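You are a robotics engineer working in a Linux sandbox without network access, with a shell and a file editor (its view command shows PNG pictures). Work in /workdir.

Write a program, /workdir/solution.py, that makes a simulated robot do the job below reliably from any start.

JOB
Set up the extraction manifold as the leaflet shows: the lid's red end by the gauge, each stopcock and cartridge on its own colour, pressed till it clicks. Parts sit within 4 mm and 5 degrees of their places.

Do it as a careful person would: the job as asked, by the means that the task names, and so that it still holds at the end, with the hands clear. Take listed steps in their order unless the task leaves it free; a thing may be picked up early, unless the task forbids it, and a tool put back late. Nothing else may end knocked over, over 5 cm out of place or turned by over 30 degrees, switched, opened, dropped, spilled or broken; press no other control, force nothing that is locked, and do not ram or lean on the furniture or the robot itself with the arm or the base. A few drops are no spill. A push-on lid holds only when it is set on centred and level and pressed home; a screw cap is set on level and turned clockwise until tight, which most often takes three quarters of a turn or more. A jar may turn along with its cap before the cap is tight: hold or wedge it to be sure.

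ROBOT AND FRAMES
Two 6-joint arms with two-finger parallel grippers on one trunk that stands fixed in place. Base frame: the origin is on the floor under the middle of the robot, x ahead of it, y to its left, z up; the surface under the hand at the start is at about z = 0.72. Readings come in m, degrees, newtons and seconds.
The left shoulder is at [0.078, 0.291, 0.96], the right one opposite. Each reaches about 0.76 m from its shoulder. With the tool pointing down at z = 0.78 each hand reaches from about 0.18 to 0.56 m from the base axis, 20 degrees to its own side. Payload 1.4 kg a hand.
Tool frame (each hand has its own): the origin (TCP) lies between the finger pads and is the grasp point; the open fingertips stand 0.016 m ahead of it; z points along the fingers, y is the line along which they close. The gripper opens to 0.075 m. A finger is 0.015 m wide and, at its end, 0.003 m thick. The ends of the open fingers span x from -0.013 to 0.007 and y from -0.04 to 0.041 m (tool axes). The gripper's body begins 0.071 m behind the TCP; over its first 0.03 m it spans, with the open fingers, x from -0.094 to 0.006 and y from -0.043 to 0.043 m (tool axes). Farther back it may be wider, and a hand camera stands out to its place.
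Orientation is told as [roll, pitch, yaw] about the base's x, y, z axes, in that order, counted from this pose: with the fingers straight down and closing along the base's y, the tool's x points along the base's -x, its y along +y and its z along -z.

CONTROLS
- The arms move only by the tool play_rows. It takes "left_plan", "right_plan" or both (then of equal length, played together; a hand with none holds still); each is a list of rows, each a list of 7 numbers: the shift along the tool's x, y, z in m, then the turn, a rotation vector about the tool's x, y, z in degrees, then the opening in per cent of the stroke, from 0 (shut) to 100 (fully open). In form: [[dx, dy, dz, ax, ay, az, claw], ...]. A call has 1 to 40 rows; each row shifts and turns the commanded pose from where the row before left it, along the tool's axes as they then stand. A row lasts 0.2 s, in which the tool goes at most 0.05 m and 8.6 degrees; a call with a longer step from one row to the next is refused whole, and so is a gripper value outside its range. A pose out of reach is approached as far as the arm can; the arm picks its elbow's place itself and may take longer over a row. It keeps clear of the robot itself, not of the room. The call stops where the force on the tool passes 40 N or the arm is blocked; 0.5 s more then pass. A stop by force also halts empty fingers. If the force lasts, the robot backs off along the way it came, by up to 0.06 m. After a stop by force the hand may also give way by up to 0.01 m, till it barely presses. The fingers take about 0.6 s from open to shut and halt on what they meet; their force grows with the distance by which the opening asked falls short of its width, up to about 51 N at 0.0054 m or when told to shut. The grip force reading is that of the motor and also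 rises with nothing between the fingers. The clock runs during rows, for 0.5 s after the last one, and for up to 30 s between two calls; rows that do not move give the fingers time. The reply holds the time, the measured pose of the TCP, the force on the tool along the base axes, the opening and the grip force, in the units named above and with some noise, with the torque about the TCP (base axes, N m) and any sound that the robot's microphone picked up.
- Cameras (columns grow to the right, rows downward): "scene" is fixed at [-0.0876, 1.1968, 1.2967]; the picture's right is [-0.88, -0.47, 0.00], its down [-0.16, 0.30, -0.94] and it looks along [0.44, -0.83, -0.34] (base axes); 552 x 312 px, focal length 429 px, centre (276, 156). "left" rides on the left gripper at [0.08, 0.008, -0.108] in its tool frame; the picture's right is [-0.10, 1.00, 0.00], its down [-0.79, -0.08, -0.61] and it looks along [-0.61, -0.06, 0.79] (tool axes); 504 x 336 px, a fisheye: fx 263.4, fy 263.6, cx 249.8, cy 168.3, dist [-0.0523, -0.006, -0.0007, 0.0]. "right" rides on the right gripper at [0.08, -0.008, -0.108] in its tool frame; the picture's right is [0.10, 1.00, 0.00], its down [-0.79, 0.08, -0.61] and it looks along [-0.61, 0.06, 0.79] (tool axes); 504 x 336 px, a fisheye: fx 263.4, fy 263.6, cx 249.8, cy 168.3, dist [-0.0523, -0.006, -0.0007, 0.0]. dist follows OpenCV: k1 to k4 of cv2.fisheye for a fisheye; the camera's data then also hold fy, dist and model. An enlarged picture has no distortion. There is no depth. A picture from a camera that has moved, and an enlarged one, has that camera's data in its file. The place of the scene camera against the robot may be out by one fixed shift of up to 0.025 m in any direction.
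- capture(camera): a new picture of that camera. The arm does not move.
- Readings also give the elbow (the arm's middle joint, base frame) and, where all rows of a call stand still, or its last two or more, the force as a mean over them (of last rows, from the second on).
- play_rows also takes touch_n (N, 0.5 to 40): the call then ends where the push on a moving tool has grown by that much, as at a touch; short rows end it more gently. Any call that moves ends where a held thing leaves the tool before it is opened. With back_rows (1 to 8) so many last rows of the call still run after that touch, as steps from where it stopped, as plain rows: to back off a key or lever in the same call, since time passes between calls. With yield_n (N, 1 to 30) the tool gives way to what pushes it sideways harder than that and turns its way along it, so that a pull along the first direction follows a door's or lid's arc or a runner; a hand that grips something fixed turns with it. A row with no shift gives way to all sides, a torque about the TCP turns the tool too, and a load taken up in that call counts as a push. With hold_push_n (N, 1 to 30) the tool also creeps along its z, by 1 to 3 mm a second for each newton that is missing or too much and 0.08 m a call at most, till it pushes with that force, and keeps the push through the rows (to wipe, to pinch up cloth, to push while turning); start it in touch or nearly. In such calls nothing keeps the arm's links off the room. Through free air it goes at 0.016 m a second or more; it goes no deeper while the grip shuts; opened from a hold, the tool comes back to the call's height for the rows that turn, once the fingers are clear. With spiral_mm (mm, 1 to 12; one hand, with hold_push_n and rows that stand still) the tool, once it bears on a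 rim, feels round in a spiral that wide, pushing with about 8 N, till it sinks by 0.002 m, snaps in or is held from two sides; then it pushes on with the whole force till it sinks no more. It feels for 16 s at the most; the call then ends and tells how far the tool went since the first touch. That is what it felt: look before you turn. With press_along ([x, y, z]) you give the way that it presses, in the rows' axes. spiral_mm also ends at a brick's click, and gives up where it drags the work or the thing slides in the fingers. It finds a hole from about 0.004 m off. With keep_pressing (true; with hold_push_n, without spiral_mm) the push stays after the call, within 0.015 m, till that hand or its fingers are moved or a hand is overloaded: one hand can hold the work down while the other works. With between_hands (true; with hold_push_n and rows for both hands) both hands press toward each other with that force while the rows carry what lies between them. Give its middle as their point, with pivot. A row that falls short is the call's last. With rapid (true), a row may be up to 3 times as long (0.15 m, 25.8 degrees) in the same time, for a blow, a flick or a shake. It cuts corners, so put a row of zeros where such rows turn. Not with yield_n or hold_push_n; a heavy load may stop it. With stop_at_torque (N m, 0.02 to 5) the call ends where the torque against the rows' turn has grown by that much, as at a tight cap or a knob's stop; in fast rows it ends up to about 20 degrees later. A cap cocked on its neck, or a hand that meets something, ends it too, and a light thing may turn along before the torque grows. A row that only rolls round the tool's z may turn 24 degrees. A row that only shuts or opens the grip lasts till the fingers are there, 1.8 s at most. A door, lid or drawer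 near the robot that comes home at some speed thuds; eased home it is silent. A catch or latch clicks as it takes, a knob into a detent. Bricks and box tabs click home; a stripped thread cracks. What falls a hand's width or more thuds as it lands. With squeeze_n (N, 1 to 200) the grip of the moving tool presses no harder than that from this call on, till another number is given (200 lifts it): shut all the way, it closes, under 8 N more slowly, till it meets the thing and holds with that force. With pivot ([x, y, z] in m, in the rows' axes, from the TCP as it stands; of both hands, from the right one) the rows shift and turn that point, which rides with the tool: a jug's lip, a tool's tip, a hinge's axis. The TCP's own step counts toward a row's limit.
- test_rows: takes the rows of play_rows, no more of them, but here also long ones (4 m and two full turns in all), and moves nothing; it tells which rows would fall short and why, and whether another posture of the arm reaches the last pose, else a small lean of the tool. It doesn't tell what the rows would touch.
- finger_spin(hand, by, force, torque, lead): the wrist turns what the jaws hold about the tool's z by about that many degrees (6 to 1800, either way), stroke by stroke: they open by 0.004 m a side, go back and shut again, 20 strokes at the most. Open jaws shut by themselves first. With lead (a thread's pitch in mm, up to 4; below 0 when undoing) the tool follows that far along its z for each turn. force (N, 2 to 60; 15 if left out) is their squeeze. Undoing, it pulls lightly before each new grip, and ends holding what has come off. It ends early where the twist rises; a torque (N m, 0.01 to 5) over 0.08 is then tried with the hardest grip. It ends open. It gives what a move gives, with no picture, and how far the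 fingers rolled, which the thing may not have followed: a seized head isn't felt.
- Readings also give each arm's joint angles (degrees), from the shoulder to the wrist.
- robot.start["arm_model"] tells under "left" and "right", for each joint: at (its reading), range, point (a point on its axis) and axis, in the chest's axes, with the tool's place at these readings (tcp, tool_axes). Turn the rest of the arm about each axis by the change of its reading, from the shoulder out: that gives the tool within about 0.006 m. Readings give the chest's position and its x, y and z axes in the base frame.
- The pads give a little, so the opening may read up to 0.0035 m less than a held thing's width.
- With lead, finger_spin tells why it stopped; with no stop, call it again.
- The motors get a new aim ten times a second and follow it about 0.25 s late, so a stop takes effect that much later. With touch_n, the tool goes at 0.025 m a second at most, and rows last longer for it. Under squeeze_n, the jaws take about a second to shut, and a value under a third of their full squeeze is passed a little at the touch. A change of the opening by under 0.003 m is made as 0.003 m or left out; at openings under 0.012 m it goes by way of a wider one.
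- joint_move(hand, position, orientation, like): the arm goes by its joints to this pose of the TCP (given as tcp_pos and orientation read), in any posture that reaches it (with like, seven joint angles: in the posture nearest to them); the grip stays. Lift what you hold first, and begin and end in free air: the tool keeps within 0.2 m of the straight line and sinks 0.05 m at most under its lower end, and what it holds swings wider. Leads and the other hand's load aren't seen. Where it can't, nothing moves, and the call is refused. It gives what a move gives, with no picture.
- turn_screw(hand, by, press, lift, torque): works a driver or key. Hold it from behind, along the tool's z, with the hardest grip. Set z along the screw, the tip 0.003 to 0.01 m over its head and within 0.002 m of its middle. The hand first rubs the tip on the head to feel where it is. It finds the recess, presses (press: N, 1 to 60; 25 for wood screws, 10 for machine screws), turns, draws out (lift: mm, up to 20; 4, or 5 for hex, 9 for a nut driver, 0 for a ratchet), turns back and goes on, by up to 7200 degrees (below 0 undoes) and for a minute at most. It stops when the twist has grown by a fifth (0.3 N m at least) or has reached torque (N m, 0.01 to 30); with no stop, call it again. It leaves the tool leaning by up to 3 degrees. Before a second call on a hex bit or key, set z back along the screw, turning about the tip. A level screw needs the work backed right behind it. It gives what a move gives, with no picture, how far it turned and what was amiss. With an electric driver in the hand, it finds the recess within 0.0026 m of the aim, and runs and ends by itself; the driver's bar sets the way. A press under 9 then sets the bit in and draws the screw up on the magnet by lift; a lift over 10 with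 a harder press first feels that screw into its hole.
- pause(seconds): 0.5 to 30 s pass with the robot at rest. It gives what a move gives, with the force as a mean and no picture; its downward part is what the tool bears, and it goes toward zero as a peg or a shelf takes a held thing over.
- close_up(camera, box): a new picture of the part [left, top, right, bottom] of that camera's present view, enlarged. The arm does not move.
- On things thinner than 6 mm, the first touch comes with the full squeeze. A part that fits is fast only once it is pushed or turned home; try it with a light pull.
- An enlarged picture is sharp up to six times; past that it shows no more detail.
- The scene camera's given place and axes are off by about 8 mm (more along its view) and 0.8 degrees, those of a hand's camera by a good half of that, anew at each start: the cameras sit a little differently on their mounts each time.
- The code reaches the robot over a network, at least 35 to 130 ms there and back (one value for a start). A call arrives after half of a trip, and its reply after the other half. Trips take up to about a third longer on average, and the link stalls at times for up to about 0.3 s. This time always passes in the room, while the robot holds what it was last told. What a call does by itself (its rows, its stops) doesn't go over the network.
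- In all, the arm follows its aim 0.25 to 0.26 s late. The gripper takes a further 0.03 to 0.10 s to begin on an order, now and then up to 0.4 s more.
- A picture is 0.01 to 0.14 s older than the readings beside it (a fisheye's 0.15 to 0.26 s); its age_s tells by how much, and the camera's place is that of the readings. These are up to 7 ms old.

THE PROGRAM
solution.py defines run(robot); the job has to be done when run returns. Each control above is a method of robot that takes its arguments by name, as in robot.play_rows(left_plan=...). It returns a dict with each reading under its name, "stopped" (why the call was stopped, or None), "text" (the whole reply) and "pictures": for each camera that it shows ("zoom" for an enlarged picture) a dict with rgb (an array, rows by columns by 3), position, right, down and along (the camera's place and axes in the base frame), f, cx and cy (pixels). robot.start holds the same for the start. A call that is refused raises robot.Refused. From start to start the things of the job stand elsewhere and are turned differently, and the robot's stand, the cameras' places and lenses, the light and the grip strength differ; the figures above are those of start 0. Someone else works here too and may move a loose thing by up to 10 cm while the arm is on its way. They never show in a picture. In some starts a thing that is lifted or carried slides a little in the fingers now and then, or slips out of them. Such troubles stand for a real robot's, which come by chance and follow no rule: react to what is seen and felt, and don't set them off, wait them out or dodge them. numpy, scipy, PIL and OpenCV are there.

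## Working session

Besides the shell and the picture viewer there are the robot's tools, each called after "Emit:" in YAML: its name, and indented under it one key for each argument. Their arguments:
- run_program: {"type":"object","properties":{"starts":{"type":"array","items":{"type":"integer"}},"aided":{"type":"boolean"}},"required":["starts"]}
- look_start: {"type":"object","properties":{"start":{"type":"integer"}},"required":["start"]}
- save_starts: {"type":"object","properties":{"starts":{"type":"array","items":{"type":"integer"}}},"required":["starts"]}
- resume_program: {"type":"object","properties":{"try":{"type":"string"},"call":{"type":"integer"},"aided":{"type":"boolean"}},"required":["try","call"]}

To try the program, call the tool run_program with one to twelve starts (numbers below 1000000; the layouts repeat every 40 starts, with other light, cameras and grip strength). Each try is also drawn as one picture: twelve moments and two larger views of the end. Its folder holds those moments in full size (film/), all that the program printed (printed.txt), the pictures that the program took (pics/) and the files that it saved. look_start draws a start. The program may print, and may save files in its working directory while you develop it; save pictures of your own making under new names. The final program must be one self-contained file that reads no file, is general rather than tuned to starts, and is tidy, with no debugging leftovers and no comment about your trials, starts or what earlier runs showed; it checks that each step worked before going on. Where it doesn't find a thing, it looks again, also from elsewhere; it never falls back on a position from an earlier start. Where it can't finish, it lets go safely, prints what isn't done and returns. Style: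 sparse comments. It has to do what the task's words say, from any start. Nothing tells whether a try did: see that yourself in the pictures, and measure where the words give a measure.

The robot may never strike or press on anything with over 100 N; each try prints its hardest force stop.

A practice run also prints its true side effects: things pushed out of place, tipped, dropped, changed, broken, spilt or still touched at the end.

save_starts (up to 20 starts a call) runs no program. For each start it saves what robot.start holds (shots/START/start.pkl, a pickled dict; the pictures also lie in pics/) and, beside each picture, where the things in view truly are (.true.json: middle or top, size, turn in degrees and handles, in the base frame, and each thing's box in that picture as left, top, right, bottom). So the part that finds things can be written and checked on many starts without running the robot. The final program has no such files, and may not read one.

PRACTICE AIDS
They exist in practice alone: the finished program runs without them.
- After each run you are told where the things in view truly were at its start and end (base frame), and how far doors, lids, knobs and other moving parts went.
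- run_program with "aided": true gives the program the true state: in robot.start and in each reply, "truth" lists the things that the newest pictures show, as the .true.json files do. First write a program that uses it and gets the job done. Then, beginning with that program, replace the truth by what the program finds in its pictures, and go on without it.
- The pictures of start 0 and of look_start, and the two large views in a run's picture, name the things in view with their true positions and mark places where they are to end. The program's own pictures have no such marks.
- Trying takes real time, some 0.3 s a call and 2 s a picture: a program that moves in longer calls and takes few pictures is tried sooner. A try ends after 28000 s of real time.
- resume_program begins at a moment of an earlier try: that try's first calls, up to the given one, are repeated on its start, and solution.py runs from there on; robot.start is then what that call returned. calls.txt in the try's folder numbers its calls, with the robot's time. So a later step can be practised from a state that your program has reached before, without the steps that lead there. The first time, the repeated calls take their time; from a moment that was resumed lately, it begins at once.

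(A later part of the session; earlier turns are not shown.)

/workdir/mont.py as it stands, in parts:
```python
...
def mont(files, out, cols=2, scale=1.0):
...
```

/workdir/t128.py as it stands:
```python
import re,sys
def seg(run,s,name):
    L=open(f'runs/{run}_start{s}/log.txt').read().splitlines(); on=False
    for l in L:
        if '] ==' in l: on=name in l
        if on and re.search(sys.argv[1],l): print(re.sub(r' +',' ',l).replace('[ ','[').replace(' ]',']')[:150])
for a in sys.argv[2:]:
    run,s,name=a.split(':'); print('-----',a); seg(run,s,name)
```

Emit:
run_program:
  starts: [59,60,63,64,65,66,67,70,71,199,82,128]

```text
start 59: the program ran to its end; ended at 1683 s after 1028 calls; force stops 0; side effects: none; picture: runs/034_start59/film.png
truly, at the start (base frame, m): vacuum tank middle [0.56, 0.138, 0.779], turned 76.0 degrees; vial carrier middle [0.541, 0.433, 0.753], turned 87.0 degrees; collection vial middle [0.394, 0.379, 0.773], turned -103.0 degrees; collection vial middle [0.386, 0.34, 0.773], turned -103.0 degrees; collection vial middle [0.377, 0.301, 0.773], turned -103.0 degrees; collection vial middle [0.368, 0.262, 0.773], turned -103.0 degrees; collection vial middle [0.359, 0.223, 0.773], turned -103.0 degrees; collection vial middle [0.351, 0.184, 0.773], turned -103.0 degrees; manifold lid middle [0.585, -0.192, 0.736], turned -86.0 degrees; red stopcock middle [0.313, -0.198, 0.728], turned -164.0 degrees; orange stopcock middle [0.39, 0.111, 0.728], turned 150.0 degrees; yellow stopcock middle [0.411, -0.354, 0.728], turned 133.0 degrees; green stopcock middle [0.36, -0.077, 0.726], turned 5.0 degrees; blue stopcock middle [0.295, 0.012, 0.728], turned -161.0 degrees; purple stopcock middle [0.396, -0.139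, 0.749], turned -84.0 degrees; red cartridge middle [0.481, -0.124, 0.763], turned -88.0 degrees
truly, at the end (base frame, m): vacuum tank middle [0.56, 0.138, 0.779], turned 76.0 degrees; vial carrier middle [0.55, 0.152, 0.762], turned 75.0 degrees; collection vial middle [0.528, 0.067, 0.78], turned -149.0 degrees; collection vial middle [0.572, 0.236, 0.78], turned -119.0 degrees; collection vial middle [0.564, 0.204, 0.78], turned -119.0 degrees; collection vial middle [0.556, 0.169, 0.78], turned -112.0 degrees; collection vial middle [0.547, 0.135, 0.78], turned -103.0 degrees; collection vial middle [0.537, 0.102, 0.78], turned -119.0 degrees; manifold lid middle [0.552, 0.151, 0.846], turned 75.0 degrees; red stopcock middle [0.532, 0.065, 0.874], turned 75.0 degrees; orange stopcock middle [0.541, 0.099, 0.874], turned 77.0 degrees; yellow stopcock middle [0.55, 0.133, 0.874], turned 75.0 degrees; green stopcock middle [0.559, 0.167, 0.874], turned 76.0 degrees; blue stopcock middle [0.568, 0.201, 0.874], turned 77.0 degrees; purple stopcock middle [0.576, 0.235, 0.874], turned 74.0 degrees; red cartridge middle [0.53, 0.066, 0.922], turned 159.0 degrees
DONE 1683

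start 60: the program ran to its end; ended at 1631 s after 1014 calls; force stops 0; side effects: none; picture: runs/034_start60/film.png
truly, at the start (base frame, m): vacuum tank middle [0.523, 0.148, 0.779], turned 150.0 degrees; vial carrier middle [0.617, 0.445, 0.753], turned -85.0 degrees; collection vial middle [0.472, 0.502, 0.773], turned -88.0 degrees; collection vial middle [0.473, 0.462, 0.773], turned -88.0 degrees; collection vial middle [0.475, 0.422, 0.773], turned -88.0 degrees; collection vial middle [0.477, 0.382, 0.773], turned -88.0 degrees; collection vial middle [0.478, 0.342, 0.773], turned -88.0 degrees; collection vial middle [0.48, 0.302, 0.773], turned -88.0 degrees; manifold lid middle [0.622, -0.226, 0.736], turned 89.0 degrees; red stopcock middle [0.338, -0.195, 0.728], turned -165.0 degrees; orange stopcock middle [0.352, -0.06, 0.726], turned 8.0 degrees; yellow stopcock middle [0.399, -0.278, 0.726], turned -164.0 degrees; green stopcock middle [0.415, -0.105, 0.749], turned -90.0 degrees; blue stopcock middle [0.415, -0.065, 0.749], turned -90.0 degrees; purple stopcock middle [0.38, -0.217, 0.726], turned 166.0 degrees; red cartridge middle [0.466, -0.079, 0.728], turned -169.0 degrees
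truly, at the end (base frame, m): vacuum tank middle [0.523, 0.148, 0.779], turned 150.0 degrees; vial carrier middle [0.508, 0.143, 0.762], turned 149.0 degrees; collection vial middle [0.582, 0.097, 0.78], turned -151.0 degrees; collection vial middle [0.553, 0.115, 0.78], turned -137.0 degrees; collection vial middle [0.493, 0.152, 0.78], turned -118.0 degrees; collection vial middle [0.522, 0.134, 0.78], turned -121.0 degrees; collection vial middle [0.432, 0.189, 0.78], turned -114.0 degrees; collection vial middle [0.462, 0.17, 0.78], turned -107.0 degrees; manifold lid middle [0.509, 0.143, 0.846], turned 150.0 degrees; red stopcock middle [0.586, 0.101, 0.874], turned 149.0 degrees; orange stopcock middle [0.556, 0.119, 0.874], turned 149.0 degrees; yellow stopcock middle [0.526, 0.137, 0.874], turned 152.0 degrees; green stopcock middle [0.496, 0.154, 0.874], turned 150.0 degrees; blue stopcock middle [0.465, 0.172, 0.874], turned 151.0 degrees; purple stopcock middle [0.435, 0.19, 0.874], turned 150.0 degrees; red cartridge middle [0.585, 0.099, 0.922], turned -127.0 degrees
DONE 1630

start 63: the program ran to its end; ended at 1917 s after 1155 calls; force stops 0; side effects: none; picture: runs/034_start63/film.png
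truly, at the start (base frame, m): vacuum tank middle [0.406, 0.21, 0.779], turned 14.0 degrees; vial carrier middle [0.544, 0.458, 0.753], turned 95.0 degrees; collection vial middle [0.376, 0.615, 0.773], turned -79.0 degrees; collection vial middle [0.384, 0.576, 0.773], turned -79.0 degrees; collection vial middle [0.392, 0.536, 0.773], turned -79.0 degrees; collection vial middle [0.399, 0.497, 0.773], turned -79.0 degrees; collection vial middle [0.407, 0.458, 0.773], turned -79.0 degrees; collection vial middle [0.415, 0.419, 0.773], turned -79.0 degrees; manifold lid middle [0.632, -0.081, 0.736], turned -111.0 degrees; red stopcock middle [0.315, -0.095, 0.749], turned -90.0 degrees; orange stopcock middle [0.269, 0.019, 0.726], turned 149.0 degrees; yellow stopcock middle [0.254, -0.218, 0.728], turned -94.0 degrees; green stopcock middle [0.274, -0.088, 0.728], turned 168.0 degrees; blue stopcock middle [0.38, 0.035, 0.726], turned 41.0 degrees; purple stopcock middle [0.285, -0.132, 0.726], turned -12.0 degrees; red cartridge middle [0.57, -0.018, 0.729], turned 63.0 degrees
truly, at the end (base frame, m): vacuum tank middle [0.406, 0.21, 0.779], turned 14.0 degrees; vial carrier middle [0.411, 0.222, 0.762], turned -167.0 degrees; collection vial middle [0.326, 0.201, 0.78], turned -137.0 degrees; collection vial middle [0.394, 0.217, 0.78], turned -137.0 degrees; collection vial middle [0.359, 0.21, 0.78], turned -123.0 degrees; collection vial middle [0.496, 0.241, 0.78], turned -122.0 degrees; collection vial middle [0.428, 0.225, 0.78], turned -114.0 degrees; collection vial middle [0.462, 0.234, 0.78], turned -92.0 degrees; manifold lid middle [0.412, 0.224, 0.846], turned 13.0 degrees; red stopcock middle [0.328, 0.201, 0.874], turned 14.0 degrees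; orange stopcock middle [0.362, 0.209, 0.874], turned 12.0 degrees; yellow stopcock middle [0.396, 0.217, 0.874], turned 12.0 degrees; green stopcock middle [0.43, 0.225, 0.874], turned 14.0 degrees; blue stopcock middle [0.464, 0.233, 0.874], turned 13.0 degrees; purple stopcock middle [0.498, 0.242, 0.874], turned 13.0 degrees; red cartridge middle [0.327, 0.204, 0.922], turned -84.0 degrees
DONE 1917

start 64: the program ran to its end; ended at 1551 s after 988 calls; force stops 0; side effects: none; picture: runs/034_start64/film.png
truly, at the start (base frame, m): vacuum tank middle [0.507, 0.095, 0.779], turned -90.0 degrees; vial carrier middle [0.58, 0.413, 0.753], turned -84.0 degrees; collection vial middle [0.412, 0.501, 0.773], turned -102.0 degrees; collection vial middle [0.404, 0.462, 0.773], turned -102.0 degrees; collection vial middle [0.396, 0.423, 0.773], turned -102.0 degrees; collection vial middle [0.388, 0.383, 0.773], turned -102.0 degrees; collection vial middle [0.38, 0.344, 0.773], turned -102.0 degrees; collection vial middle [0.372, 0.305, 0.773], turned -102.0 degrees; manifold lid middle [0.668, -0.186, 0.736], turned -99.0 degrees; red stopcock middle [0.331, -0.194, 0.726], turned -172.0 degrees; orange stopcock middle [0.361, 0.102, 0.728], turned 96.0 degrees; yellow stopcock middle [0.362, -0.343, 0.728], turned -121.0 degrees; green stopcock middle [0.309, -0.113, 0.728], turned 6.0 degrees; blue stopcock middle [0.365, -0.115, 0.749], turned -90.0 degrees; purple stopcock middle [0.283, -0.182, 0.726], turned 60.0 degrees; red cartridge middle [0.483, -0.064, 0.729], turned 134.0 degrees
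truly, at the end (base frame, m): vacuum tank middle [0.507, 0.095, 0.779], turned -90.0 degrees; vial carrier middle [0.516, 0.086, 0.762], turned -90.0 degrees; collection vial middle [0.516, -0.003, 0.78], turned -158.0 degrees; collection vial middle [0.516, 0.174, 0.78], turned -127.0 degrees; collection vial middle [0.516, 0.138, 0.78], turned -141.0 degrees; collection vial middle [0.517, 0.103, 0.78], turned -144.0 degrees; collection vial middle [0.515, 0.067, 0.78], turned -143.0 degrees; collection vial middle [0.515, 0.032, 0.78], turned -127.0 degrees; manifold lid middle [0.517, 0.085, 0.846], turned -90.0 degrees; red stopcock middle [0.515, 0.172, 0.874], turned -92.0 degrees; orange stopcock middle [0.515, 0.137, 0.874], turned -90.0 degrees; yellow stopcock middle [0.515, 0.102, 0.874], turned -92.0 degrees; green stopcock middle [0.515, 0.067, 0.874], turned -91.0 degrees; blue stopcock middle [0.515, 0.032, 0.874], turned -92.0 degrees; purple stopcock middle [0.515, -0.003, 0.874], turned -90.0 degrees; red cartridge middle [0.518, 0.172, 0.922], turned 111.0 degrees
DONE 1551

start 65: the program ran to its end; ended at 2048 s after 1251 calls; force stops 0; side effects: none; picture: runs/034_start65/film.png
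truly, at the start (base frame, m): vacuum tank middle [0.59, 0.114, 0.779], turned -94.0 degrees; vial carrier middle [0.557, 0.406, 0.753], turned -77.0 degrees; collection vial middle [0.362, 0.4, 0.773], turned -81.0 degrees; collection vial middle [0.369, 0.361, 0.773], turned -81.0 degrees; collection vial middle [0.375, 0.321, 0.773], turned -81.0 degrees; collection vial middle [0.382, 0.282, 0.773], turned -81.0 degrees; collection vial middle [0.388, 0.242, 0.773], turned -81.0 degrees; collection vial middle [0.395, 0.203, 0.773], turned -81.0 degrees; manifold lid middle [0.704, -0.279, 0.736], turned -93.0 degrees; red stopcock middle [0.341, -0.199, 0.726], turned 49.0 degrees; orange stopcock middle [0.436, -0.06, 0.728], turned -35.0 degrees; yellow stopcock middle [0.415, -0.325, 0.749], turned -90.0 degrees; green stopcock middle [0.334, -0.088, 0.728], turned 179.0 degrees; blue stopcock middle [0.341, -0.155, 0.726], turned 135.0 degrees; purple stopcock middle [0.346, -0.278, 0.726], turned 176.0 degrees; red cartridge middle [0.476, -0.167, 0.729], turned 73.0 degrees
truly, at the end (base frame, m): vacuum tank middle [0.59, 0.114, 0.779], turned -94.0 degrees; vial carrier middle [0.599, 0.103, 0.762], turned -94.0 degrees; collection vial middle [0.593, 0.016, 0.78], turned -117.0 degrees; collection vial middle [0.606, 0.191, 0.78], turned -101.0 degrees; collection vial middle [0.602, 0.155, 0.78], turned -101.0 degrees; collection vial middle [0.599, 0.119, 0.78], turned -102.0 degrees; collection vial middle [0.597, 0.085, 0.78], turned -94.0 degrees; collection vial middle [0.596, 0.05, 0.78], turned -94.0 degrees; manifold lid middle [0.601, 0.104, 0.846], turned -94.0 degrees; red stopcock middle [0.605, 0.191, 0.874], turned -96.0 degrees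; orange stopcock middle [0.602, 0.156, 0.874], turned -95.0 degrees; yellow stopcock middle [0.599, 0.121, 0.874], turned -95.0 degrees; green stopcock middle [0.597, 0.086, 0.874], turned -92.0 degrees; blue stopcock middle [0.594, 0.052, 0.874], turned -95.0 degrees; purple stopcock middle [0.591, 0.017, 0.874], turned -94.0 degrees; red cartridge middle [0.608, 0.191, 0.922], turned -150.0 degrees
DONE 2048

start 66: the program ran to its end; ended at 1416 s after 942 calls; force stops 0; side effects: none; picture: runs/034_start66/film.png
truly, at the start (base frame, m): vacuum tank middle [0.462, 0.214, 0.779], turned -10.0 degrees; vial carrier middle [0.557, 0.531, 0.753], turned 115.0 degrees; collection vial middle [0.427, 0.557, 0.773], turned -116.0 degrees; collection vial middle [0.409, 0.521, 0.773], turned -116.0 degrees; collection vial middle [0.392, 0.485, 0.773], turned -116.0 degrees; collection vial middle [0.375, 0.449, 0.773], turned -116.0 degrees; collection vial middle [0.357, 0.413, 0.773], turned -116.0 degrees; collection vial middle [0.34, 0.377, 0.773], turned -116.0 degrees; manifold lid middle [0.658, -0.03, 0.736], turned -31.0 degrees; red stopcock middle [0.298, 0.013, 0.728], turned -2.0 degrees; orange stopcock middle [0.411, 0.06, 0.726], turned -15.0 degrees; yellow stopcock middle [0.413, -0.204, 0.728], turned -92.0 degrees; green stopcock middle [0.365, -0.005, 0.749], turned -90.0 degrees; blue stopcock middle [0.305, 0.075, 0.728], turned 164.0 degrees; purple stopcock middle [0.406, -0.087, 0.728], turned -154.0 degrees; red cartridge middle [0.463, 0.015, 0.763], turned -90.0 degrees
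truly, at the end (base frame, m): vacuum tank middle [0.462, 0.214, 0.779], turned -10.0 degrees; vial carrier middle [0.472, 0.222, 0.762], turned 170.0 degrees; collection vial middle [0.557, 0.207, 0.78], turned -160.0 degrees; collection vial middle [0.386, 0.238, 0.78], turned -152.0 degrees; collection vial middle [0.42, 0.231, 0.78], turned -152.0 degrees; collection vial middle [0.454, 0.226, 0.78], turned -146.0 degrees; collection vial middle [0.489, 0.219, 0.78], turned -145.0 degrees; collection vial middle [0.523, 0.212, 0.78], turned -137.0 degrees; manifold lid middle [0.475, 0.224, 0.846], turned -10.0 degrees; red stopcock middle [0.388, 0.236, 0.874], turned -11.0 degrees; orange stopcock middle [0.423, 0.23, 0.874], turned -9.0 degrees; yellow stopcock middle [0.457, 0.224, 0.874], turned -10.0 degrees; green stopcock middle [0.492, 0.218, 0.874], turned -10.0 degrees; blue stopcock middle [0.526, 0.212, 0.874], turned -10.0 degrees; purple stopcock middle [0.561, 0.207, 0.874], turned -11.0 degrees; red cartridge middle [0.389, 0.239, 0.922], turned -49.0 degrees
DONE 1416

start 67: the program ran to its end; ended at 1555 s after 1041 calls; force stops 0; side effects: none; picture: runs/034_start67/film.png
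truly, at the start (base frame, m): vacuum tank middle [0.508, 0.25, 0.779], turned 180.0 degrees; vial carrier middle [0.535, 0.483, 0.753], turned -105.0 degrees; collection vial middle [0.417, 0.64, 0.773], turned -102.0 degrees; collection vial middle [0.409, 0.601, 0.773], turned -102.0 degrees; collection vial middle [0.401, 0.561, 0.773], turned -102.0 degrees; collection vial middle [0.393, 0.522, 0.773], turned -102.0 degrees; collection vial middle [0.385, 0.483, 0.773], turned -102.0 degrees; collection vial middle [0.377, 0.444, 0.773], turned -102.0 degrees; manifold lid middle [0.65, -0.028, 0.736], turned -130.0 degrees; red stopcock middle [0.414, -0.059, 0.728], turned 6.0 degrees; orange stopcock middle [0.342, 0.123, 0.728], turned 48.0 degrees; yellow stopcock middle [0.387, -0.186, 0.728], turned 73.0 degrees; green stopcock middle [0.413, 0.011, 0.728], turned 29.0 degrees; blue stopcock middle [0.298, 0.048, 0.728], turned -26.0 degrees; purple stopcock middle [0.313, -0.042, 0.726], turned 174.0 degrees; red cartridge middle [0.469, 0.008, 0.763], turned -89.0 degrees
truly, at the end (base frame, m): vacuum tank middle [0.508, 0.25, 0.779], turned 180.0 degrees; vial carrier middle [0.497, 0.237, 0.762], turned 179.0 degrees; collection vial middle [0.583, 0.235, 0.78], turned -150.0 degrees; collection vial middle [0.548, 0.236, 0.78], turned -151.0 degrees; collection vial middle [0.514, 0.236, 0.78], turned -151.0 degrees; collection vial middle [0.479, 0.237, 0.78], turned -120.0 degrees; collection vial middle [0.443, 0.237, 0.78], turned -136.0 degrees; collection vial middle [0.408, 0.237, 0.78], turned -135.0 degrees; manifold lid middle [0.498, 0.238, 0.846], turned 180.0 degrees; red stopcock middle [0.585, 0.24, 0.874], turned 180.0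 degrees; orange stopcock middle [0.55, 0.24, 0.874], turned 179.0 degrees; yellow stopcock middle [0.515, 0.24, 0.874], turned -180.0 degrees; green stopcock middle [0.48, 0.241, 0.874], turned 179.0 degrees; blue stopcock middle [0.445, 0.241, 0.874], turned -179.0 degrees; purple stopcock middle [0.41, 0.241, 0.874], turned 179.0 degrees; red cartridge middle [0.585, 0.237, 0.922], turned 91.0 degrees
DONE 1555

start 70: the program ran to its end; ended at 2039 s after 1255 calls; force stops 0; side effects: none; picture: runs/034_start70/film.png
truly, at the start (base frame, m): vacuum tank middle [0.546, 0.122, 0.779], turned -97.0 degrees; vial carrier middle [0.47, 0.398, 0.753], turned 80.0 degrees; collection vial middle [0.331, 0.421, 0.773], turned -87.0 degrees; collection vial middle [0.334, 0.381, 0.773], turned -87.0 degrees; collection vial middle [0.336, 0.341, 0.773], turned -87.0 degrees; collection vial middle [0.338, 0.301, 0.773], turned -87.0 degrees; collection vial middle [0.34, 0.261, 0.773], turned -87.0 degrees; collection vial middle [0.342, 0.221, 0.773], turned -87.0 degrees; manifold lid middle [0.621, -0.183, 0.736], turned -82.0 degrees; red stopcock middle [0.406, -0.249, 0.726], turned -157.0 degrees; orange stopcock middle [0.375, -0.028, 0.728], turned 92.0 degrees; yellow stopcock middle [0.328, -0.378, 0.728], turned -165.0 degrees; green stopcock middle [0.283, -0.183, 0.728], turned -46.0 degrees; blue stopcock middle [0.315, -0.016, 0.726], turned -27.0 degrees; purple stopcock middle [0.299, -0.249, 0.726], turned -73.0 degrees; red cartridge middle [0.478, -0.126, 0.763], turned -91.0 degrees
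truly, at the end (base frame, m): vacuum tank middle [0.546, 0.122, 0.779], turned -97.0 degrees; vial carrier middle [0.554, 0.111, 0.762], turned -97.0 degrees; collection vial middle [0.544, 0.025, 0.78], turned -149.0 degrees; collection vial middle [0.553, 0.094, 0.78], turned -127.0 degrees; collection vial middle [0.548, 0.059, 0.78], turned -127.0 degrees; collection vial middle [0.557, 0.129, 0.78], turned -111.0 degrees; collection vial middle [0.566, 0.197, 0.78], turned -90.0 degrees; collection vial middle [0.562, 0.162, 0.78], turned -83.0 degrees; manifold lid middle [0.556, 0.112, 0.846], turned -97.0 degrees; red stopcock middle [0.564, 0.199, 0.874], turned -98.0 degrees; orange stopcock middle [0.56, 0.164, 0.874], turned -98.0 degrees; yellow stopcock middle [0.555, 0.13, 0.874], turned -98.0 degrees; green stopcock middle [0.551, 0.095, 0.874], turned -97.0 degrees; blue stopcock middle [0.546, 0.06, 0.874], turned -95.0 degrees; purple stopcock middle [0.542, 0.025, 0.874], turned -97.0 degrees; red cartridge middle [0.567, 0.199, 0.922], turned 174.0 degrees
DONE 2039

start 71: the program ran to its end; ended at 1582 s after 1091 calls; force stops 0; side effects: none; picture: runs/034_start71/film.png
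truly, at the start (base frame, m): vacuum tank middle [0.472, 0.24, 0.779], turned 168.0 degrees; vial carrier middle [0.588, 0.559, 0.753], turned -106.0 degrees; collection vial middle [0.406, 0.616, 0.773], turned -108.0 degrees; collection vial middle [0.394, 0.578, 0.773], turned -108.0 degrees; collection vial middle [0.382, 0.54, 0.773], turned -108.0 degrees; collection vial middle [0.37, 0.502, 0.773], turned -108.0 degrees; collection vial middle [0.357, 0.463, 0.773], turned -108.0 degrees; collection vial middle [0.345, 0.425, 0.773], turned -108.0 degrees; manifold lid middle [0.695, 0.016, 0.736], turned -92.0 degrees; red stopcock middle [0.312, -0.11, 0.728], turned 35.0 degrees; orange stopcock middle [0.351, 0.115, 0.728], turned -160.0 degrees; yellow stopcock middle [0.358, -0.197, 0.727], turned 154.0 degrees; green stopcock middle [0.308, 0.065, 0.728], turned 179.0 degrees; blue stopcock middle [0.38, 0.008, 0.749], turned -94.0 degrees; purple stopcock middle [0.326, -0.013, 0.726], turned 25.0 degrees; red cartridge middle [0.436, -0.046, 0.728], turned -9.0 degrees
truly, at the end (base frame, m): vacuum tank middle [0.472, 0.24, 0.779], turned 168.0 degrees; vial carrier middle [0.459, 0.232, 0.762], turned 169.0 degrees; collection vial middle [0.509, 0.222, 0.78], turned -161.0 degrees; collection vial middle [0.544, 0.216, 0.78], turned -160.0 degrees; collection vial middle [0.475, 0.23, 0.78], turned -155.0 degrees; collection vial middle [0.441, 0.235, 0.78], turned -155.0 degrees; collection vial middle [0.407, 0.243, 0.78], turned -146.0 degrees; collection vial middle [0.372, 0.25, 0.78], turned -147.0 degrees; manifold lid middle [0.461, 0.231, 0.846], turned 168.0 degrees; red stopcock middle [0.547, 0.216, 0.874], turned 167.0 degrees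; orange stopcock middle [0.513, 0.223, 0.874], turned 169.0 degrees; yellow stopcock middle [0.479, 0.23, 0.874], turned 168.0 degrees; green stopcock middle [0.444, 0.237, 0.874], turned 166.0 degrees; blue stopcock middle [0.41, 0.244, 0.874], turned 169.0 degrees; purple stopcock middle [0.376, 0.251, 0.874], turned 167.0 degrees; red cartridge middle [0.547, 0.213, 0.922], turned -93.0 degrees
DONE 1582

start 199: the program ran to its end; ended at 2245 s after 1469 calls; force stops 0; side effects: none; picture: runs/034_start199/film.png
truly, at the start (base frame, m): vacuum tank middle [0.604, 0.054, 0.779], turned -91.0 degrees; vial carrier middle [0.629, 0.378, 0.753], turned 99.0 degrees; collection vial middle [0.525, 0.43, 0.773], turned -113.0 degrees; collection vial middle [0.51, 0.393, 0.773], turned -113.0 degrees; collection vial middle [0.494, 0.357, 0.773], turned -113.0 degrees; collection vial middle [0.479, 0.32, 0.773], turned -113.0 degrees; collection vial middle [0.464, 0.283, 0.773], turned -113.0 degrees; collection vial middle [0.448, 0.246, 0.773], turned -113.0 degrees; manifold lid middle [0.641, -0.332, 0.736], turned -80.0 degrees; red stopcock middle [0.339, -0.232, 0.726], turned -16.0 degrees; orange stopcock middle [0.51, -0.015, 0.728], turned 4.0 degrees; yellow stopcock middle [0.429, -0.416, 0.728], turned 155.0 degrees; green stopcock middle [0.376, -0.245, 0.728], turned 58.0 degrees; blue stopcock middle [0.414, -0.05, 0.726], turned 145.0 degrees; purple stopcock middle [0.33, -0.263, 0.726], turned -17.0 degrees; red cartridge middle [0.483, -0.184, 0.728], turned 6.0 degrees
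truly, at the end (base frame, m): vacuum tank middle [0.604, 0.054, 0.779], turned -91.0 degrees; vial carrier middle [0.614, 0.043, 0.762], turned 89.0 degrees; collection vial middle [0.612, -0.043, 0.78], turned 179.0 degrees; collection vial middle [0.616, 0.131, 0.78], turned -129.0 degrees; collection vial middle [0.616, 0.096, 0.78], turned 172.0 degrees; collection vial middle [0.615, 0.061, 0.78], turned -122.0 degrees; collection vial middle [0.615, 0.026, 0.78], turned -166.0 degrees; collection vial middle [0.614, -0.01, 0.78], turned -152.0 degrees; manifold lid middle [0.615, 0.044, 0.846], turned -91.0 degrees; red stopcock middle [0.614, 0.131, 0.874], turned -89.0 degrees; orange stopcock middle [0.613, 0.096, 0.874], turned -90.0 degrees; yellow stopcock middle [0.613, 0.061, 0.874], turned -92.0 degrees; green stopcock middle [0.613, 0.028, 0.874], turned -120.0 degrees; blue stopcock middle [0.612, -0.009, 0.874], turned -90.0 degrees; purple stopcock middle [0.611, -0.044, 0.874], turned -90.0 degrees; red cartridge middle [0.617, 0.131, 0.922], turned 128.0 degrees
DONE 2245

start 82: the program ran to its end; ended at 1375 s after 889 calls; force stops 0; side effects: none; picture: runs/034_start82/film.png
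truly, at the start (base frame, m): vacuum tank middle [0.429, 0.156, 0.779], turned 175.0 degrees; vial carrier middle [0.544, 0.439, 0.753], turned 88.0 degrees; collection vial middle [0.347, 0.463, 0.773], turned -59.0 degrees; collection vial middle [0.367, 0.428, 0.773], turned -59.0 degrees; collection vial middle [0.387, 0.394, 0.773], turned -59.0 degrees; collection vial middle [0.408, 0.36, 0.773], turned -59.0 degrees; collection vial middle [0.428, 0.325, 0.773], turned -59.0 degrees; collection vial middle [0.449, 0.291, 0.773], turned -59.0 degrees; manifold lid middle [0.64, -0.184, 0.736], turned -168.0 degrees; red stopcock middle [0.365, -0.145, 0.749], turned -90.0 degrees; orange stopcock middle [0.308, 0.046, 0.728], turned -74.0 degrees; yellow stopcock middle [0.334, -0.31, 0.728], turned 29.0 degrees; green stopcock middle [0.297, -0.037, 0.728], turned 64.0 degrees; blue stopcock middle [0.365, -0.065, 0.749], turned -90.0 degrees; purple stopcock middle [0.316, -0.223, 0.728], turned -61.0 degrees; red cartridge middle [0.474, -0.084, 0.763], turned -93.0 degrees
truly, at the end (base frame, m): vacuum tank middle [0.429, 0.156, 0.779], turned 175.0 degrees; vial carrier middle [0.417, 0.148, 0.762], turned -5.0 degrees; collection vial middle [0.503, 0.141, 0.78], turned -103.0 degrees; collection vial middle [0.329, 0.156, 0.78], turned -95.0 degrees; collection vial middle [0.469, 0.143, 0.78], turned -95.0 degrees; collection vial middle [0.434, 0.147, 0.78], turned -87.0 degrees; collection vial middle [0.399, 0.148, 0.78], turned -87.0 degrees; collection vial middle [0.364, 0.153, 0.78], turned -87.0 degrees; manifold lid middle [0.419, 0.146, 0.846], turned 175.0 degrees; red stopcock middle [0.507, 0.142, 0.874], turned 174.0 degrees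; orange stopcock middle [0.472, 0.145, 0.874], turned 176.0 degrees; yellow stopcock middle [0.437, 0.148, 0.874], turned 175.0 degrees; green stopcock middle [0.402, 0.15, 0.874], turned 176.0 degrees; blue stopcock middle [0.367, 0.153, 0.874], turned 174.0 degrees; purple stopcock middle [0.332, 0.156, 0.874], turned 175.0 degrees; red cartridge middle [0.507, 0.139, 0.922], turned -73.0 degrees
DONE 1375

start 128: the program ran to its end; ended at 1668 s after 1029 calls; force stops 0; side effects: none; picture: runs/034_start128/film.png
truly, at the start (base frame, m): vacuum tank middle [0.597, -0.048, 0.779], turned 94.0 degrees; vial carrier middle [0.56, 0.324, 0.753], turned 16.0 degrees; collection vial middle [0.376, 0.308, 0.773], turned -89.0 degrees; collection vial middle [0.377, 0.268, 0.773], turned -89.0 degrees; collection vial middle [0.378, 0.228, 0.773], turned -89.0 degrees; collection vial middle [0.378, 0.188, 0.773], turned -89.0 degrees; collection vial middle [0.379, 0.148, 0.773], turned -89.0 degrees; collection vial middle [0.379, 0.108, 0.773], turned -89.0 degrees; manifold lid middle [0.7, -0.388, 0.736], turned -85.0 degrees; red stopcock middle [0.368, -0.349, 0.728], turned -34.0 degrees; orange stopcock middle [0.383, -0.158, 0.728], turned -61.0 degrees; yellow stopcock middle [0.415, -0.425, 0.749], turned -90.0 degrees; green stopcock middle [0.372, -0.309, 0.728], turned -48.0 degrees; blue stopcock middle [0.345, -0.263, 0.728], turned 74.0 degrees; purple stopcock middle [0.363, -0.47, 0.726], turned 35.0 degrees; red cartridge middle [0.516, -0.273, 0.763], turned -96.0 degrees
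truly, at the end (base frame, m): vacuum tank middle [0.597, -0.048, 0.779], turned 94.0 degrees; vial carrier middle [0.587, -0.037, 0.762], turned -85.0 degrees; collection vial middle [0.594, -0.124, 0.78], turned 151.0 degrees; collection vial middle [0.59, -0.09, 0.78], turned -143.0 degrees; collection vial middle [0.582, 0.016, 0.78], turned -146.0 degrees; collection vial middle [0.588, -0.054, 0.78], turned -154.0 degrees; collection vial middle [0.586, -0.019, 0.78], turned -108.0 degrees; collection vial middle [0.58, 0.05, 0.78], turned -93.0 degrees; manifold lid middle [0.585, -0.039, 0.846], turned 95.0 degrees; red stopcock middle [0.595, -0.126, 0.874], turned 96.0 degrees; orange stopcock middle [0.592, -0.091, 0.874], turned 95.0 degrees; yellow stopcock middle [0.589, -0.057, 0.874], turned 94.0 degrees; green stopcock middle [0.587, -0.022, 0.874], turned 95.0 degrees; blue stopcock middle [0.584, 0.013, 0.874], turned 96.0 degrees; purple stopcock middle [0.581, 0.048, 0.874], turned 93.0 degrees; red cartridge middle [0.592, -0.127, 0.922], turned -62.0 degrees
DONE 1668
```

```bash
cd /workdir; cp -r src src_034; W=1100 python3 sm.py 034 2>&1 | cut -c1-900 | tail -40; ls runs/034_start59 | grep -v '^f[0-9]' | grep -v cp_; ls runs/034_start59/film
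```

```text
S59: |c02@40 l0^,,,,,*OK |v05@105 r45^.*OK |v05@152 l30^.*OK |v05@194 l30^.*OK |v05@229 l30^.*OK |v05@261 l30^.*OK |v05@294 l30^.*OK |l02@341 r50^ l30^OK |rs05@467 r70^.* l30^.OK |os05@586 l70^.* l30^.OK |ys05@680 r62^.* l30^.OK |gs05@772 r-50^..* l30^.OK |bs05@903 l70^.* l30^.OK |ps05@1011 l30^..OK |rc05@1092 l-42^..OK |oc05@1189 r-42^ l-42^.OK |yc05@1273 l-42^..OK |gc05@1340 r-50^.* l-30^.OK |bc05@1463 r-42^.* l-42^.OK |pc05@1568 r-42^.* l-30^.OK END@1683 cpu121
S60: |c02@42 l30^,,,,,*OK |v05@128 l15^.*OK |v05@171 l15^.*OK |v05@207 l15^.*OK |v05@241 l15^.*OK |v05@276 l30^.*OK |v05@315 l30^.*OK |l02@363 r40^ l10^OK |rs05@508 r62^.* l30^.OK |os05@617 r-50^.* l30^.* l30^.OK |ys05@771 r-50^.* l30^.OK |gs05@888 l45^.OK |bs05@958 l15^.OK |ps05@1023 r-90^ r55^.* l0^..OK |rc05@1183 l132^ l80^.OK |oc05@1252 r70^.OK |yc05@1305 l-50^.OK |gc05@1364 r-42^.* l-30^.OK |bc05@1466 r80^... <stopped in row 4 (right hand> <stopped in row 7 (right hand>OK |pc05@1560 l-42^.OK END@1630 cpu121
S63: |c02@43 l0^,,,,,*OK |v05@120 l0^.*OK |v05@174 l15^.*OK |v05@226 l15^.*OK |v05@269 l0^.*OK |v05@318 l15^.*OK |v05@360 l15^.*OK |l02@412 r50^ l0^OK |rs05@540 l30^.OK |os05@595 r132^ l70^.* l0^.OK |ys05@731 r70^.* l0^.OK |gs05@820 l80^....* l0^.OK |bs05@1001 l80^.* l0^.OK |ps05@1118 l90 r-42^..* l30^.OK |rc05@1268 r-60 [can't be reached] |oc05@1274 r70^.OK |yc05@1329 [can't be reached] |gc05@1329 l-50^..OK |bc05@1381 r-60^ l-42^.OK |pc05@1464 l-42^.OK |rc05@1519 [can't be reached] |yc05@1519 [can't be reached] |rc46@1519 [can't be reached] <stopped in row 3 (right hand>? r-60 [can't be reached]? [can't be reached]? [can't be reached]? l-75^ [fingers did not close ] l-75^ [fingers did not close ] l-75 r-42^.OK |yc46@1828 l120^ l62^.OK END@1917 cpu164
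S64: |c02@40 l20^,,,,,*OK |v05@113 l30^..*OK |v05@173 l30^.*OK |v05@220 l15^.*OK |v05@267 l15^.*OK |v05@303 l15^.*OK |v05@337 l30^.*OK |l02@384 r40^OK |rs05@539 r70^.* l15^.OK |os05@637 l-60^.* l15^.OK |ys05@739 r70^.* l30^.OK |gs05@844 r70^.* l30^.OK |bs05@954 l30^..OK |ps05@1024 r70^.OK |rc05@1089 [can't be reached] |oc05@1089 r-50^..* l-30^.OK |yc05@1192 l-42^.OK |gc05@1236 r-60^. <stopped in row 4 (right hand>OK |bc05@1304 l-60^.OK |pc05@1354 r-30^.OK |rc05@1411 [can't be reached] |rc46@1411 [can't be reached]? r-90^ l62^.OK END@1551 cpu118
S65: |c02@42 l0^,,,,,*OK |v05@107 r45^.*OK |v05@174 l30^.*OK |v05@226 l30^.*OK |v05@269 l30^.*OK |v05@319 l30^.*OK |v05@357 l45^.*OK |l02@410 [can't be reached] |l02@410 [can't be reached] |l42@410 [can't be reached]? r55^OK |rs05@554 r80^.* l30^.OK |os05@674 r90^.* l30^.OK |ys05@797 r0 l62^. <stopped in row 4 (left hand)>OK |gs05@868 l90^..* l62^..OK |bs05@1038 r80^.* l45^. <stopped in row 4 (left hand)>OK |ps05@1153 r70^. <stopped in row 4 (right hand>OK |rc05@1214 r-50 l120^ l62^.OK |oc05@1309 r-75 [fingers landed on some]? r-75 [fingers landed on some]? r90 r105 [fingers landed on some]? r-75 r90 [fingers landed on some]? r-60 [fingers landed on some]? r-75 [fingers landed on some]? r90 [fingers landed on some]? r-75 r90 [fingers landed on some]? r-75 [fingers landed on some]? r-60 r-75 [fingers landed on some] |yc05@1627? r132^ l62^.OK |gc05@1709 r132^ l62^..OK |bc05@1812 r70^. <sto
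S66: |c02@41 l10^,,,,,*OK |v05@112 l15^.*OK |v05@149 l15^.*OK |v05@181 l15^.*OK |v05@216 l15^.*OK |v05@256 l15^.*OK |v05@292 l30^.*OK |l02@335 l50^OK |rs05@435 r90^.* l0^.OK |os05@537 r-50^.* l30^.OK |ys05@640 r80^.* l15^.OK |gs05@738 l15^....OK |bs05@835 l70^.* l30^..OK |ps05@970 r90^.* l30^.OK |rc05@1102 l-50^.OK |oc05@1147 r80^. <stopped in row 4 (right hand>OK |yc05@1200 l-50^.OK |gc05@1244 r-60^.* l-42^.OK |bc05@1331 l-42^.OK |pc05@1370 l-50^.OK END@1416 cpu111
S67: |c02@40 l10^,,,,,*OK |v05@113 l0^.*OK |v05@164 l0^.*OK |v05@201 l0^.*OK |v05@251 l15^.*OK |v05@289 l15^.*OK |v05@333 l30^.*OK |l02@377 r50^ l10^OK |rs05@493 l-60^.* l30^.OK |os05@599 r90^.* l30^.OK |ys05@700 l-60^.* l15^.OK |gs05@800 l-60^.* l30^.OK |bs05@921 r90^.* l15^.OK |ps05@1017 r70^.* l15^.OK |rc05@1125 l-30^..OK |oc05@1193 l90^.OK |yc05@1244 r120^ l62^..OK |gc05@1329 r-42^.* l-30^.OK |bc05@1431 l-42^..OK |pc05@1497 l-42^.OK END@1555 cpu122
S70: |c02@42 l30^,,,,,*OK |v05@115 l30^.*OK |v05@166 l30^.*OK |v05@212 l30^.*OK |v05@254 l30^.*OK |v05@305 l30^.*OK |v05@353 l30^.*OK |l02@401 r50^OK |rs05@521 r-180^ r55 r70^.* l30^.OK |os05@681 r-60^ l62 [is not where it was]? l80^..* l30^.OK |ys05@856 r70^.* l30^..OK |gs05@984 r70^.* l30^.OK |bs05@1100 l70^.* l30^........* l30^.OK |ps05@1387 r-180^ r62 r70^.* l30^.OK |rc05@1547 l-50^.OK |oc05@1638 r-42^.* l-42^..OK |yc05@1748 l-75^ l-42^.OK |gc05@1827 r70^. <stopped in row 4 (right hand>OK |bc05@1880 l-50^.OK |pc05@1928 r-42^.* l-42^.OK END@2039 cpu164
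S71: |c02@39 l30^,,,,,*OK |v05@109 l15^.*OK |v05@156 l15^.*OK |v05@201 l15^.*OK |v05@240 l15^.*OK |v05@275 l15^.*OK |v05@324 l15^.*OK |l02@367 [can't be reached] |l02@367 [can't be reached] |l42@367 [can't be reached]? l0^OK |rs05@527 r70 [is not where it was]? r90^.* l30^.OK |os05@645 l80^..OK |ys05@712 r-50^.* l30^.OK |gs05@817 l70^.OK |bs05@874 l0^.OK |ps05@934 r90^.* l0^.OK |rc05@1049 l-60^.OK |oc05@1084 r-50^.* l-50^.OK |yc05@1177 l-75^ l-42^.OK |gc05@1250 l-42^.OK |bc05@1297 l-42^.OK |pc05@1337 l-42^............ [did not go in]. [did not click] l-42^.OK END@1582 cpu118
S82: |c02@41 l10^,,,,,*OK |v05@116 l15^.*OK |v05@160 l15^.*OK |v05@200 l15^.*OK |v05@243 l15^.*OK |v05@276 l15^.*OK |v05@317 l15^.*OK |l02@365 r40^OK |rs05@466 l30^.OK |os05@520 r90^.* l30^.OK |ys05@629 r70^.* l15^.OK |gs05@734 r90^.* l15^.OK |bs05@836 l0^.OK |ps05@891 r-180^ l70^.* r30^.OK |rc05@1036 l-30^.OK |oc05@1088 r80^.OK |yc05@1134 r105^ l70^.OK |gc05@1211 r62^.OK |bc05@1262 r-30^.OK |pc05@1308 r-30^...OK END@1375 cpu109
S128: |c02@40 l40 [is not where it was]? l10^ l55^,,,,,*OK |v05@152 r45^.*OK |v05@200 l45^.*OK |v05@243 r45^......*OK |v05@351 r45^.*OK |v05@398 r45^.*OK |v05@442 r55^.*OK |l02@506 [can't be reached] |l02@506 [can't be reached] |l42@506 [can't be reached]? r40^ r40^OK |rs05@674 r90^.* r45^.OK |os05@776 r90^.* r45^.OK |ys05@871 r45^. <stopped in row 4 (right hand>OK |gs05@944 r-180^ l70^. <stopped in row 4 (left hand)> <stopped in row 7 (left hand)>OK |bs05@1050 r-180^ l62^. <stopped in row 4 (left hand)> <stopped in row 7 (left hand)>OK |ps05@1149 r70^.* l45^.OK |rc05@1270 r-30^.OK |oc05@1320 r-42^.OK |yc05@1394 r-60^.OK |gc05@1452 r70^.OK |bc05@1518 r90^.OK |pc05@1578 r70^.OK END@1668 cpu131
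S199: |c02@43 l40^,,,,,*OK |v05@125 l45^............ [did not go in].*OK |v05@374 l45^.*OK |v05@410 l45^.*OK |v05@450 l45^.*OK |v05@496 l45^.*OK |v05@553 l45^.*OK |l02@611 r50^ l50^OK |rs05@757??? l30 [is not where it was]? [can't be reached] |os05@828 l-75^ l55 l70^.* l45 l62^.. <stopped in row 4 (left hand)> <stopped in row 7 (left hand)>OK |ys05@993 r70^.* l45^... <stopped in row 7 (left hand)>OK |gs05@1164 r-60^ r62^ r55 r70^. <stopped in row 4 (right hand>OK |bs05@1293 r90^.* r70^. <stopped in row 4 (right hand>OK |ps05@1398 r55 r80^ r90 r80^.* r70^.... <stopped in row 4 (right hand> <stopped in row 7 (right hand>OK |rs05@1599 r70^.* l45 l70^... <stopped in row 4 (left hand)>OK |rc05@1774 r-75^ l62^.OK |oc05@1866 r-42^ l62^.OK |yc05@1948 r120^ l70^.OK |gc05@2040 r70^. <stopped in row 4 (right hand> <stopped in row 7 (right hand>OK |bc05@2096 r80^.OK |pc05@2140 r-42^ r70^.OK END@2245
calls.txt
film
film.png
fits.pkl
log.txt
moves.pkl
pics
printed.txt
solution.py
00_0s.png
01_70s.png
02_111s.png
03_178s.png
04_280s.png
05_391s.png
06_599s.png
07_782s.png
08_964s.png
09_1189s.png
10_1390s.png
11_1683s.png
```

```bash
cd /workdir; python3 t128.py "leg|show|seat|TROUBLE|PECK|heard|press|hold|STUCK" "034:199:green stopcock" | cut -c1-200 | head -70; grep -h "show" runs/034_start*/log.txt | awk '{print $6}' | sort | head -20 | tr '\n' ' '; grep -c "heard: pop" runs/034_start*/log.txt
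```

```text
----- 034:199:green stopcock
[1164] leg right 13.09 tilt -60 [9.19 -5.3 45.73] w0.013 to None [0.46 0.01 0.73]
[1183] fit135 hold green stopcock q0.09 [1.75 -0.76 1.82] [7.98 0.97 0.12]
[1183] seat 1.816 None 60 0
[1200] leg right 6.73 tilt 62 [11.93 -3.2 41.9] w0.013 to lid [0.61 0.03 0.85]
[1220] fit140 hold green stopcock q0.84 [1.19 -0.58 -0.34] [-3.01 3.39 0.76]
[1228] fit141 show green stopcock q0.73 [-0.78 0.66 -0.51] [-0.78 0.43 -1.83]
[1228] seat 13.32 None -120 0
[1244] leg right 9.128 tilt 55 [11.85 3.18 40.67] w0.013 to stopcock rack [0.42 -0.13 0.73]
[1246] leg right 6.025 tilt 70 [12.01 -1.58 40.38] w0.013 to lid [0.61 0.03 0.85]
[1259] fit149 hold green stopcock q0.64 [1.36 -0.65 1.83] [2.32 -0.8 0.49]
[1267] fit150 show green stopcock q0.75 [0.48 3.85 -1.47] [-16.46 -5.37 -15.7]
[1267] seat 12.38 lid -30 0
[1283] PECK stopcock lid 0 [-0.06 -1.28 -10.25]
[1284] press 8 9.749 [0.43 -1.29 -1.63] None
[1286] press 14 9.781 [-0.89 -2.27 -4.83] None
[1288] SAYS heard: snap
[1288] press 18 9.728 [0.96 -2.36 -0.58] stopped in row 4 (right hand): the arm was blocked; the commanded pose is now the measured one
q0.51 q0.52 q0.56 q0.56 q0.58 q0.60 q0.61 q0.61 q0.62 q0.62 q0.62 q0.62 q0.62 q0.63 q0.64 q0.64 q0.65 q0.65 q0.66 q0.66 runs/034_start128/log.txt:0
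runs/034_start199/log.txt:0
runs/034_start59/log.txt:0
runs/034_start60/log.txt:0
runs/034_start63/log.txt:0
runs/034_start64/log.txt:0
runs/034_start65/log.txt:0
runs/034_start66/log.txt:0
runs/034_start67/log.txt:0
runs/034_start70/log.txt:0
runs/034_start71/log.txt:0
runs/034_start82/log.txt:0
```

```bash
cd /workdir; cat mont.py; python3 - <<'E'
from PIL import Image
im=Image.open('/workdir/runs/034_start59/film.png'); print(im.size)
im=Image.open('/workdir/runs/034_start59/film/11_1683s.png'); print(im.size)
E
W=3000 python3 sm.py 034 65 | cut -c700-2000
```

```text
import sys, cv2, numpy as np
def mont(files, out, cols=2, scale=1.0):
    ims=[cv2.imread(f) if isinstance(f,str) else f for f in files]
    ims=[cv2.resize(i,None,fx=scale,fy=scale,interpolation=cv2.INTER_CUBIC if scale>1 else cv2.INTER_AREA) for i in ims]
    h=max(i.shape[0] for i in ims); w=max(i.shape[1] for i in ims)
    rows=(len(ims)+cols-1)//cols
    M=np.zeros((rows*h,cols*w,3),np.uint8)
    for k,i in enumerate(ims):
        M[k//cols*h:k//cols*h+i.shape[0],k%cols*w:k%cols*w+i.shape[1]]=i
    cv2.imwrite(out,M)
if __name__=='__main__':
    mont(sys.argv[4:],sys.argv[1],int(sys.argv[2]),float(sys.argv[3]))
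(1280, 1000)
(640, 400)
 [fingers landed on some]? r-75 r90 [fingers landed on some]? r-75 [fingers landed on some]? r-60 r-75 [fingers landed on some] |yc05@1627? r132^ l62^.OK |gc05@1709 r132^ l62^..OK |bc05@1812 r70^. <stopped in row 4 (right hand>OK |pc05@1864 r-42^ l62^.OK |oc05@1948 r-90^ l90^. <stopped in row 4 (left hand)>OK END@2048 cpu182
```

View /workdir/runs/034_start199/film.png

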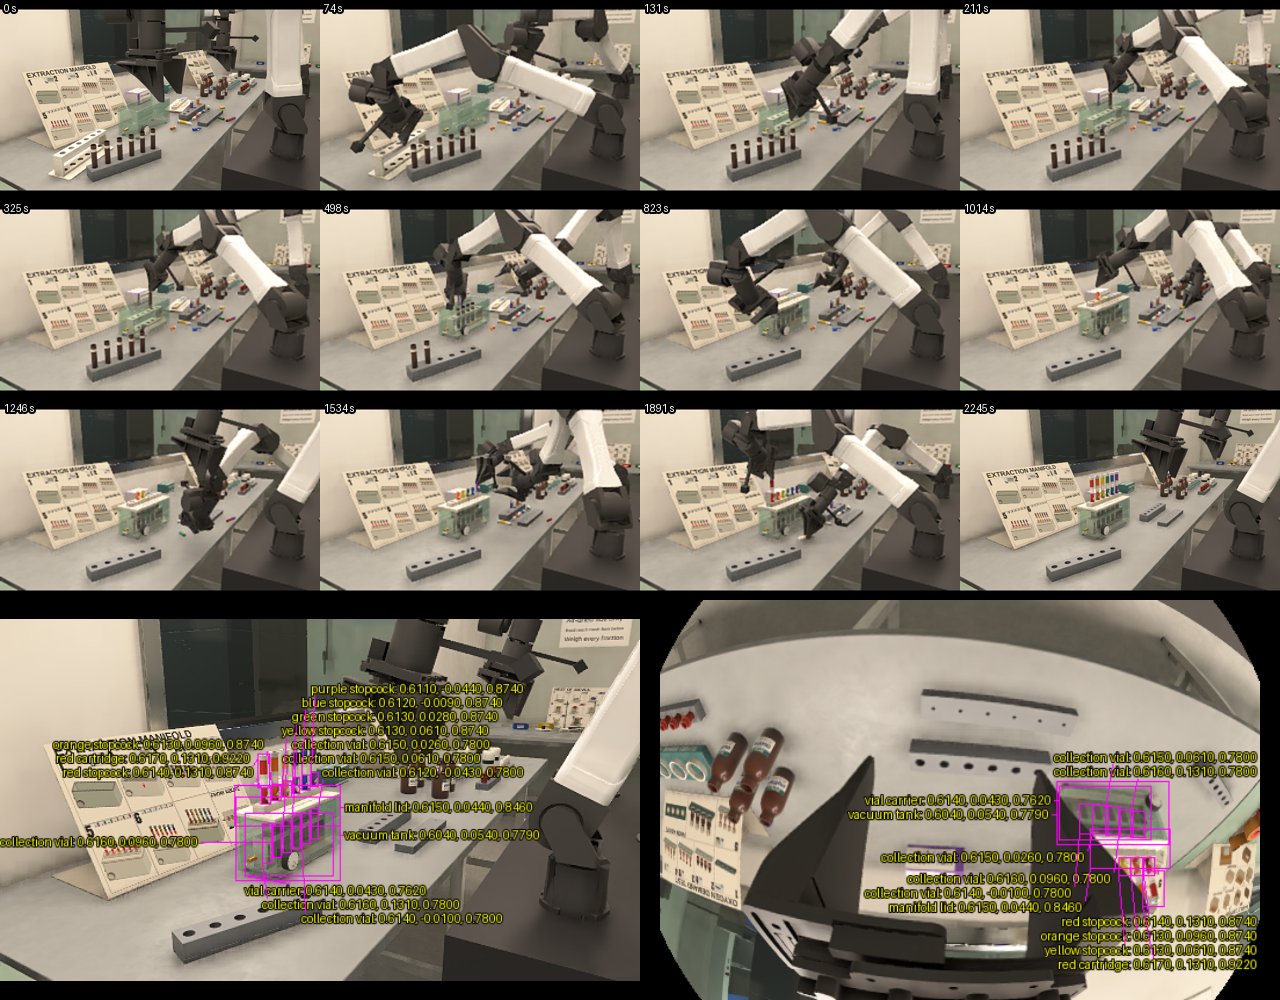

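```bash
cd /workdir; cat > ends.py <<'E'
import sys,glob,cv2,numpy as np
from mont import mont
run=sys.argv[1]; ims=[]
for d in sorted(glob.glob(f'runs/{run}_start*'),key=lambda d:int(d.split('start')[1])):
    im=cv2.imread(sorted(glob.glob(d+'/film/11_*'))[0])
    hsv=cv2.cvtColor(im,cv2.COLOR_BGR2HSV)
    c=im[90:300,170:480].copy(); c=cv2.resize(c,None,fx=1.5,fy=1.5,interpolation=cv2.INTER_CUBIC)
    cv2.putText(c,d.split('start')[1],(4,20),0,.7,(0,0,255),2); ims.append(c)
mont(ims,'v/ends.png',4,1.0)
E
python3 ends.py 034
```

```text
(no output)
```

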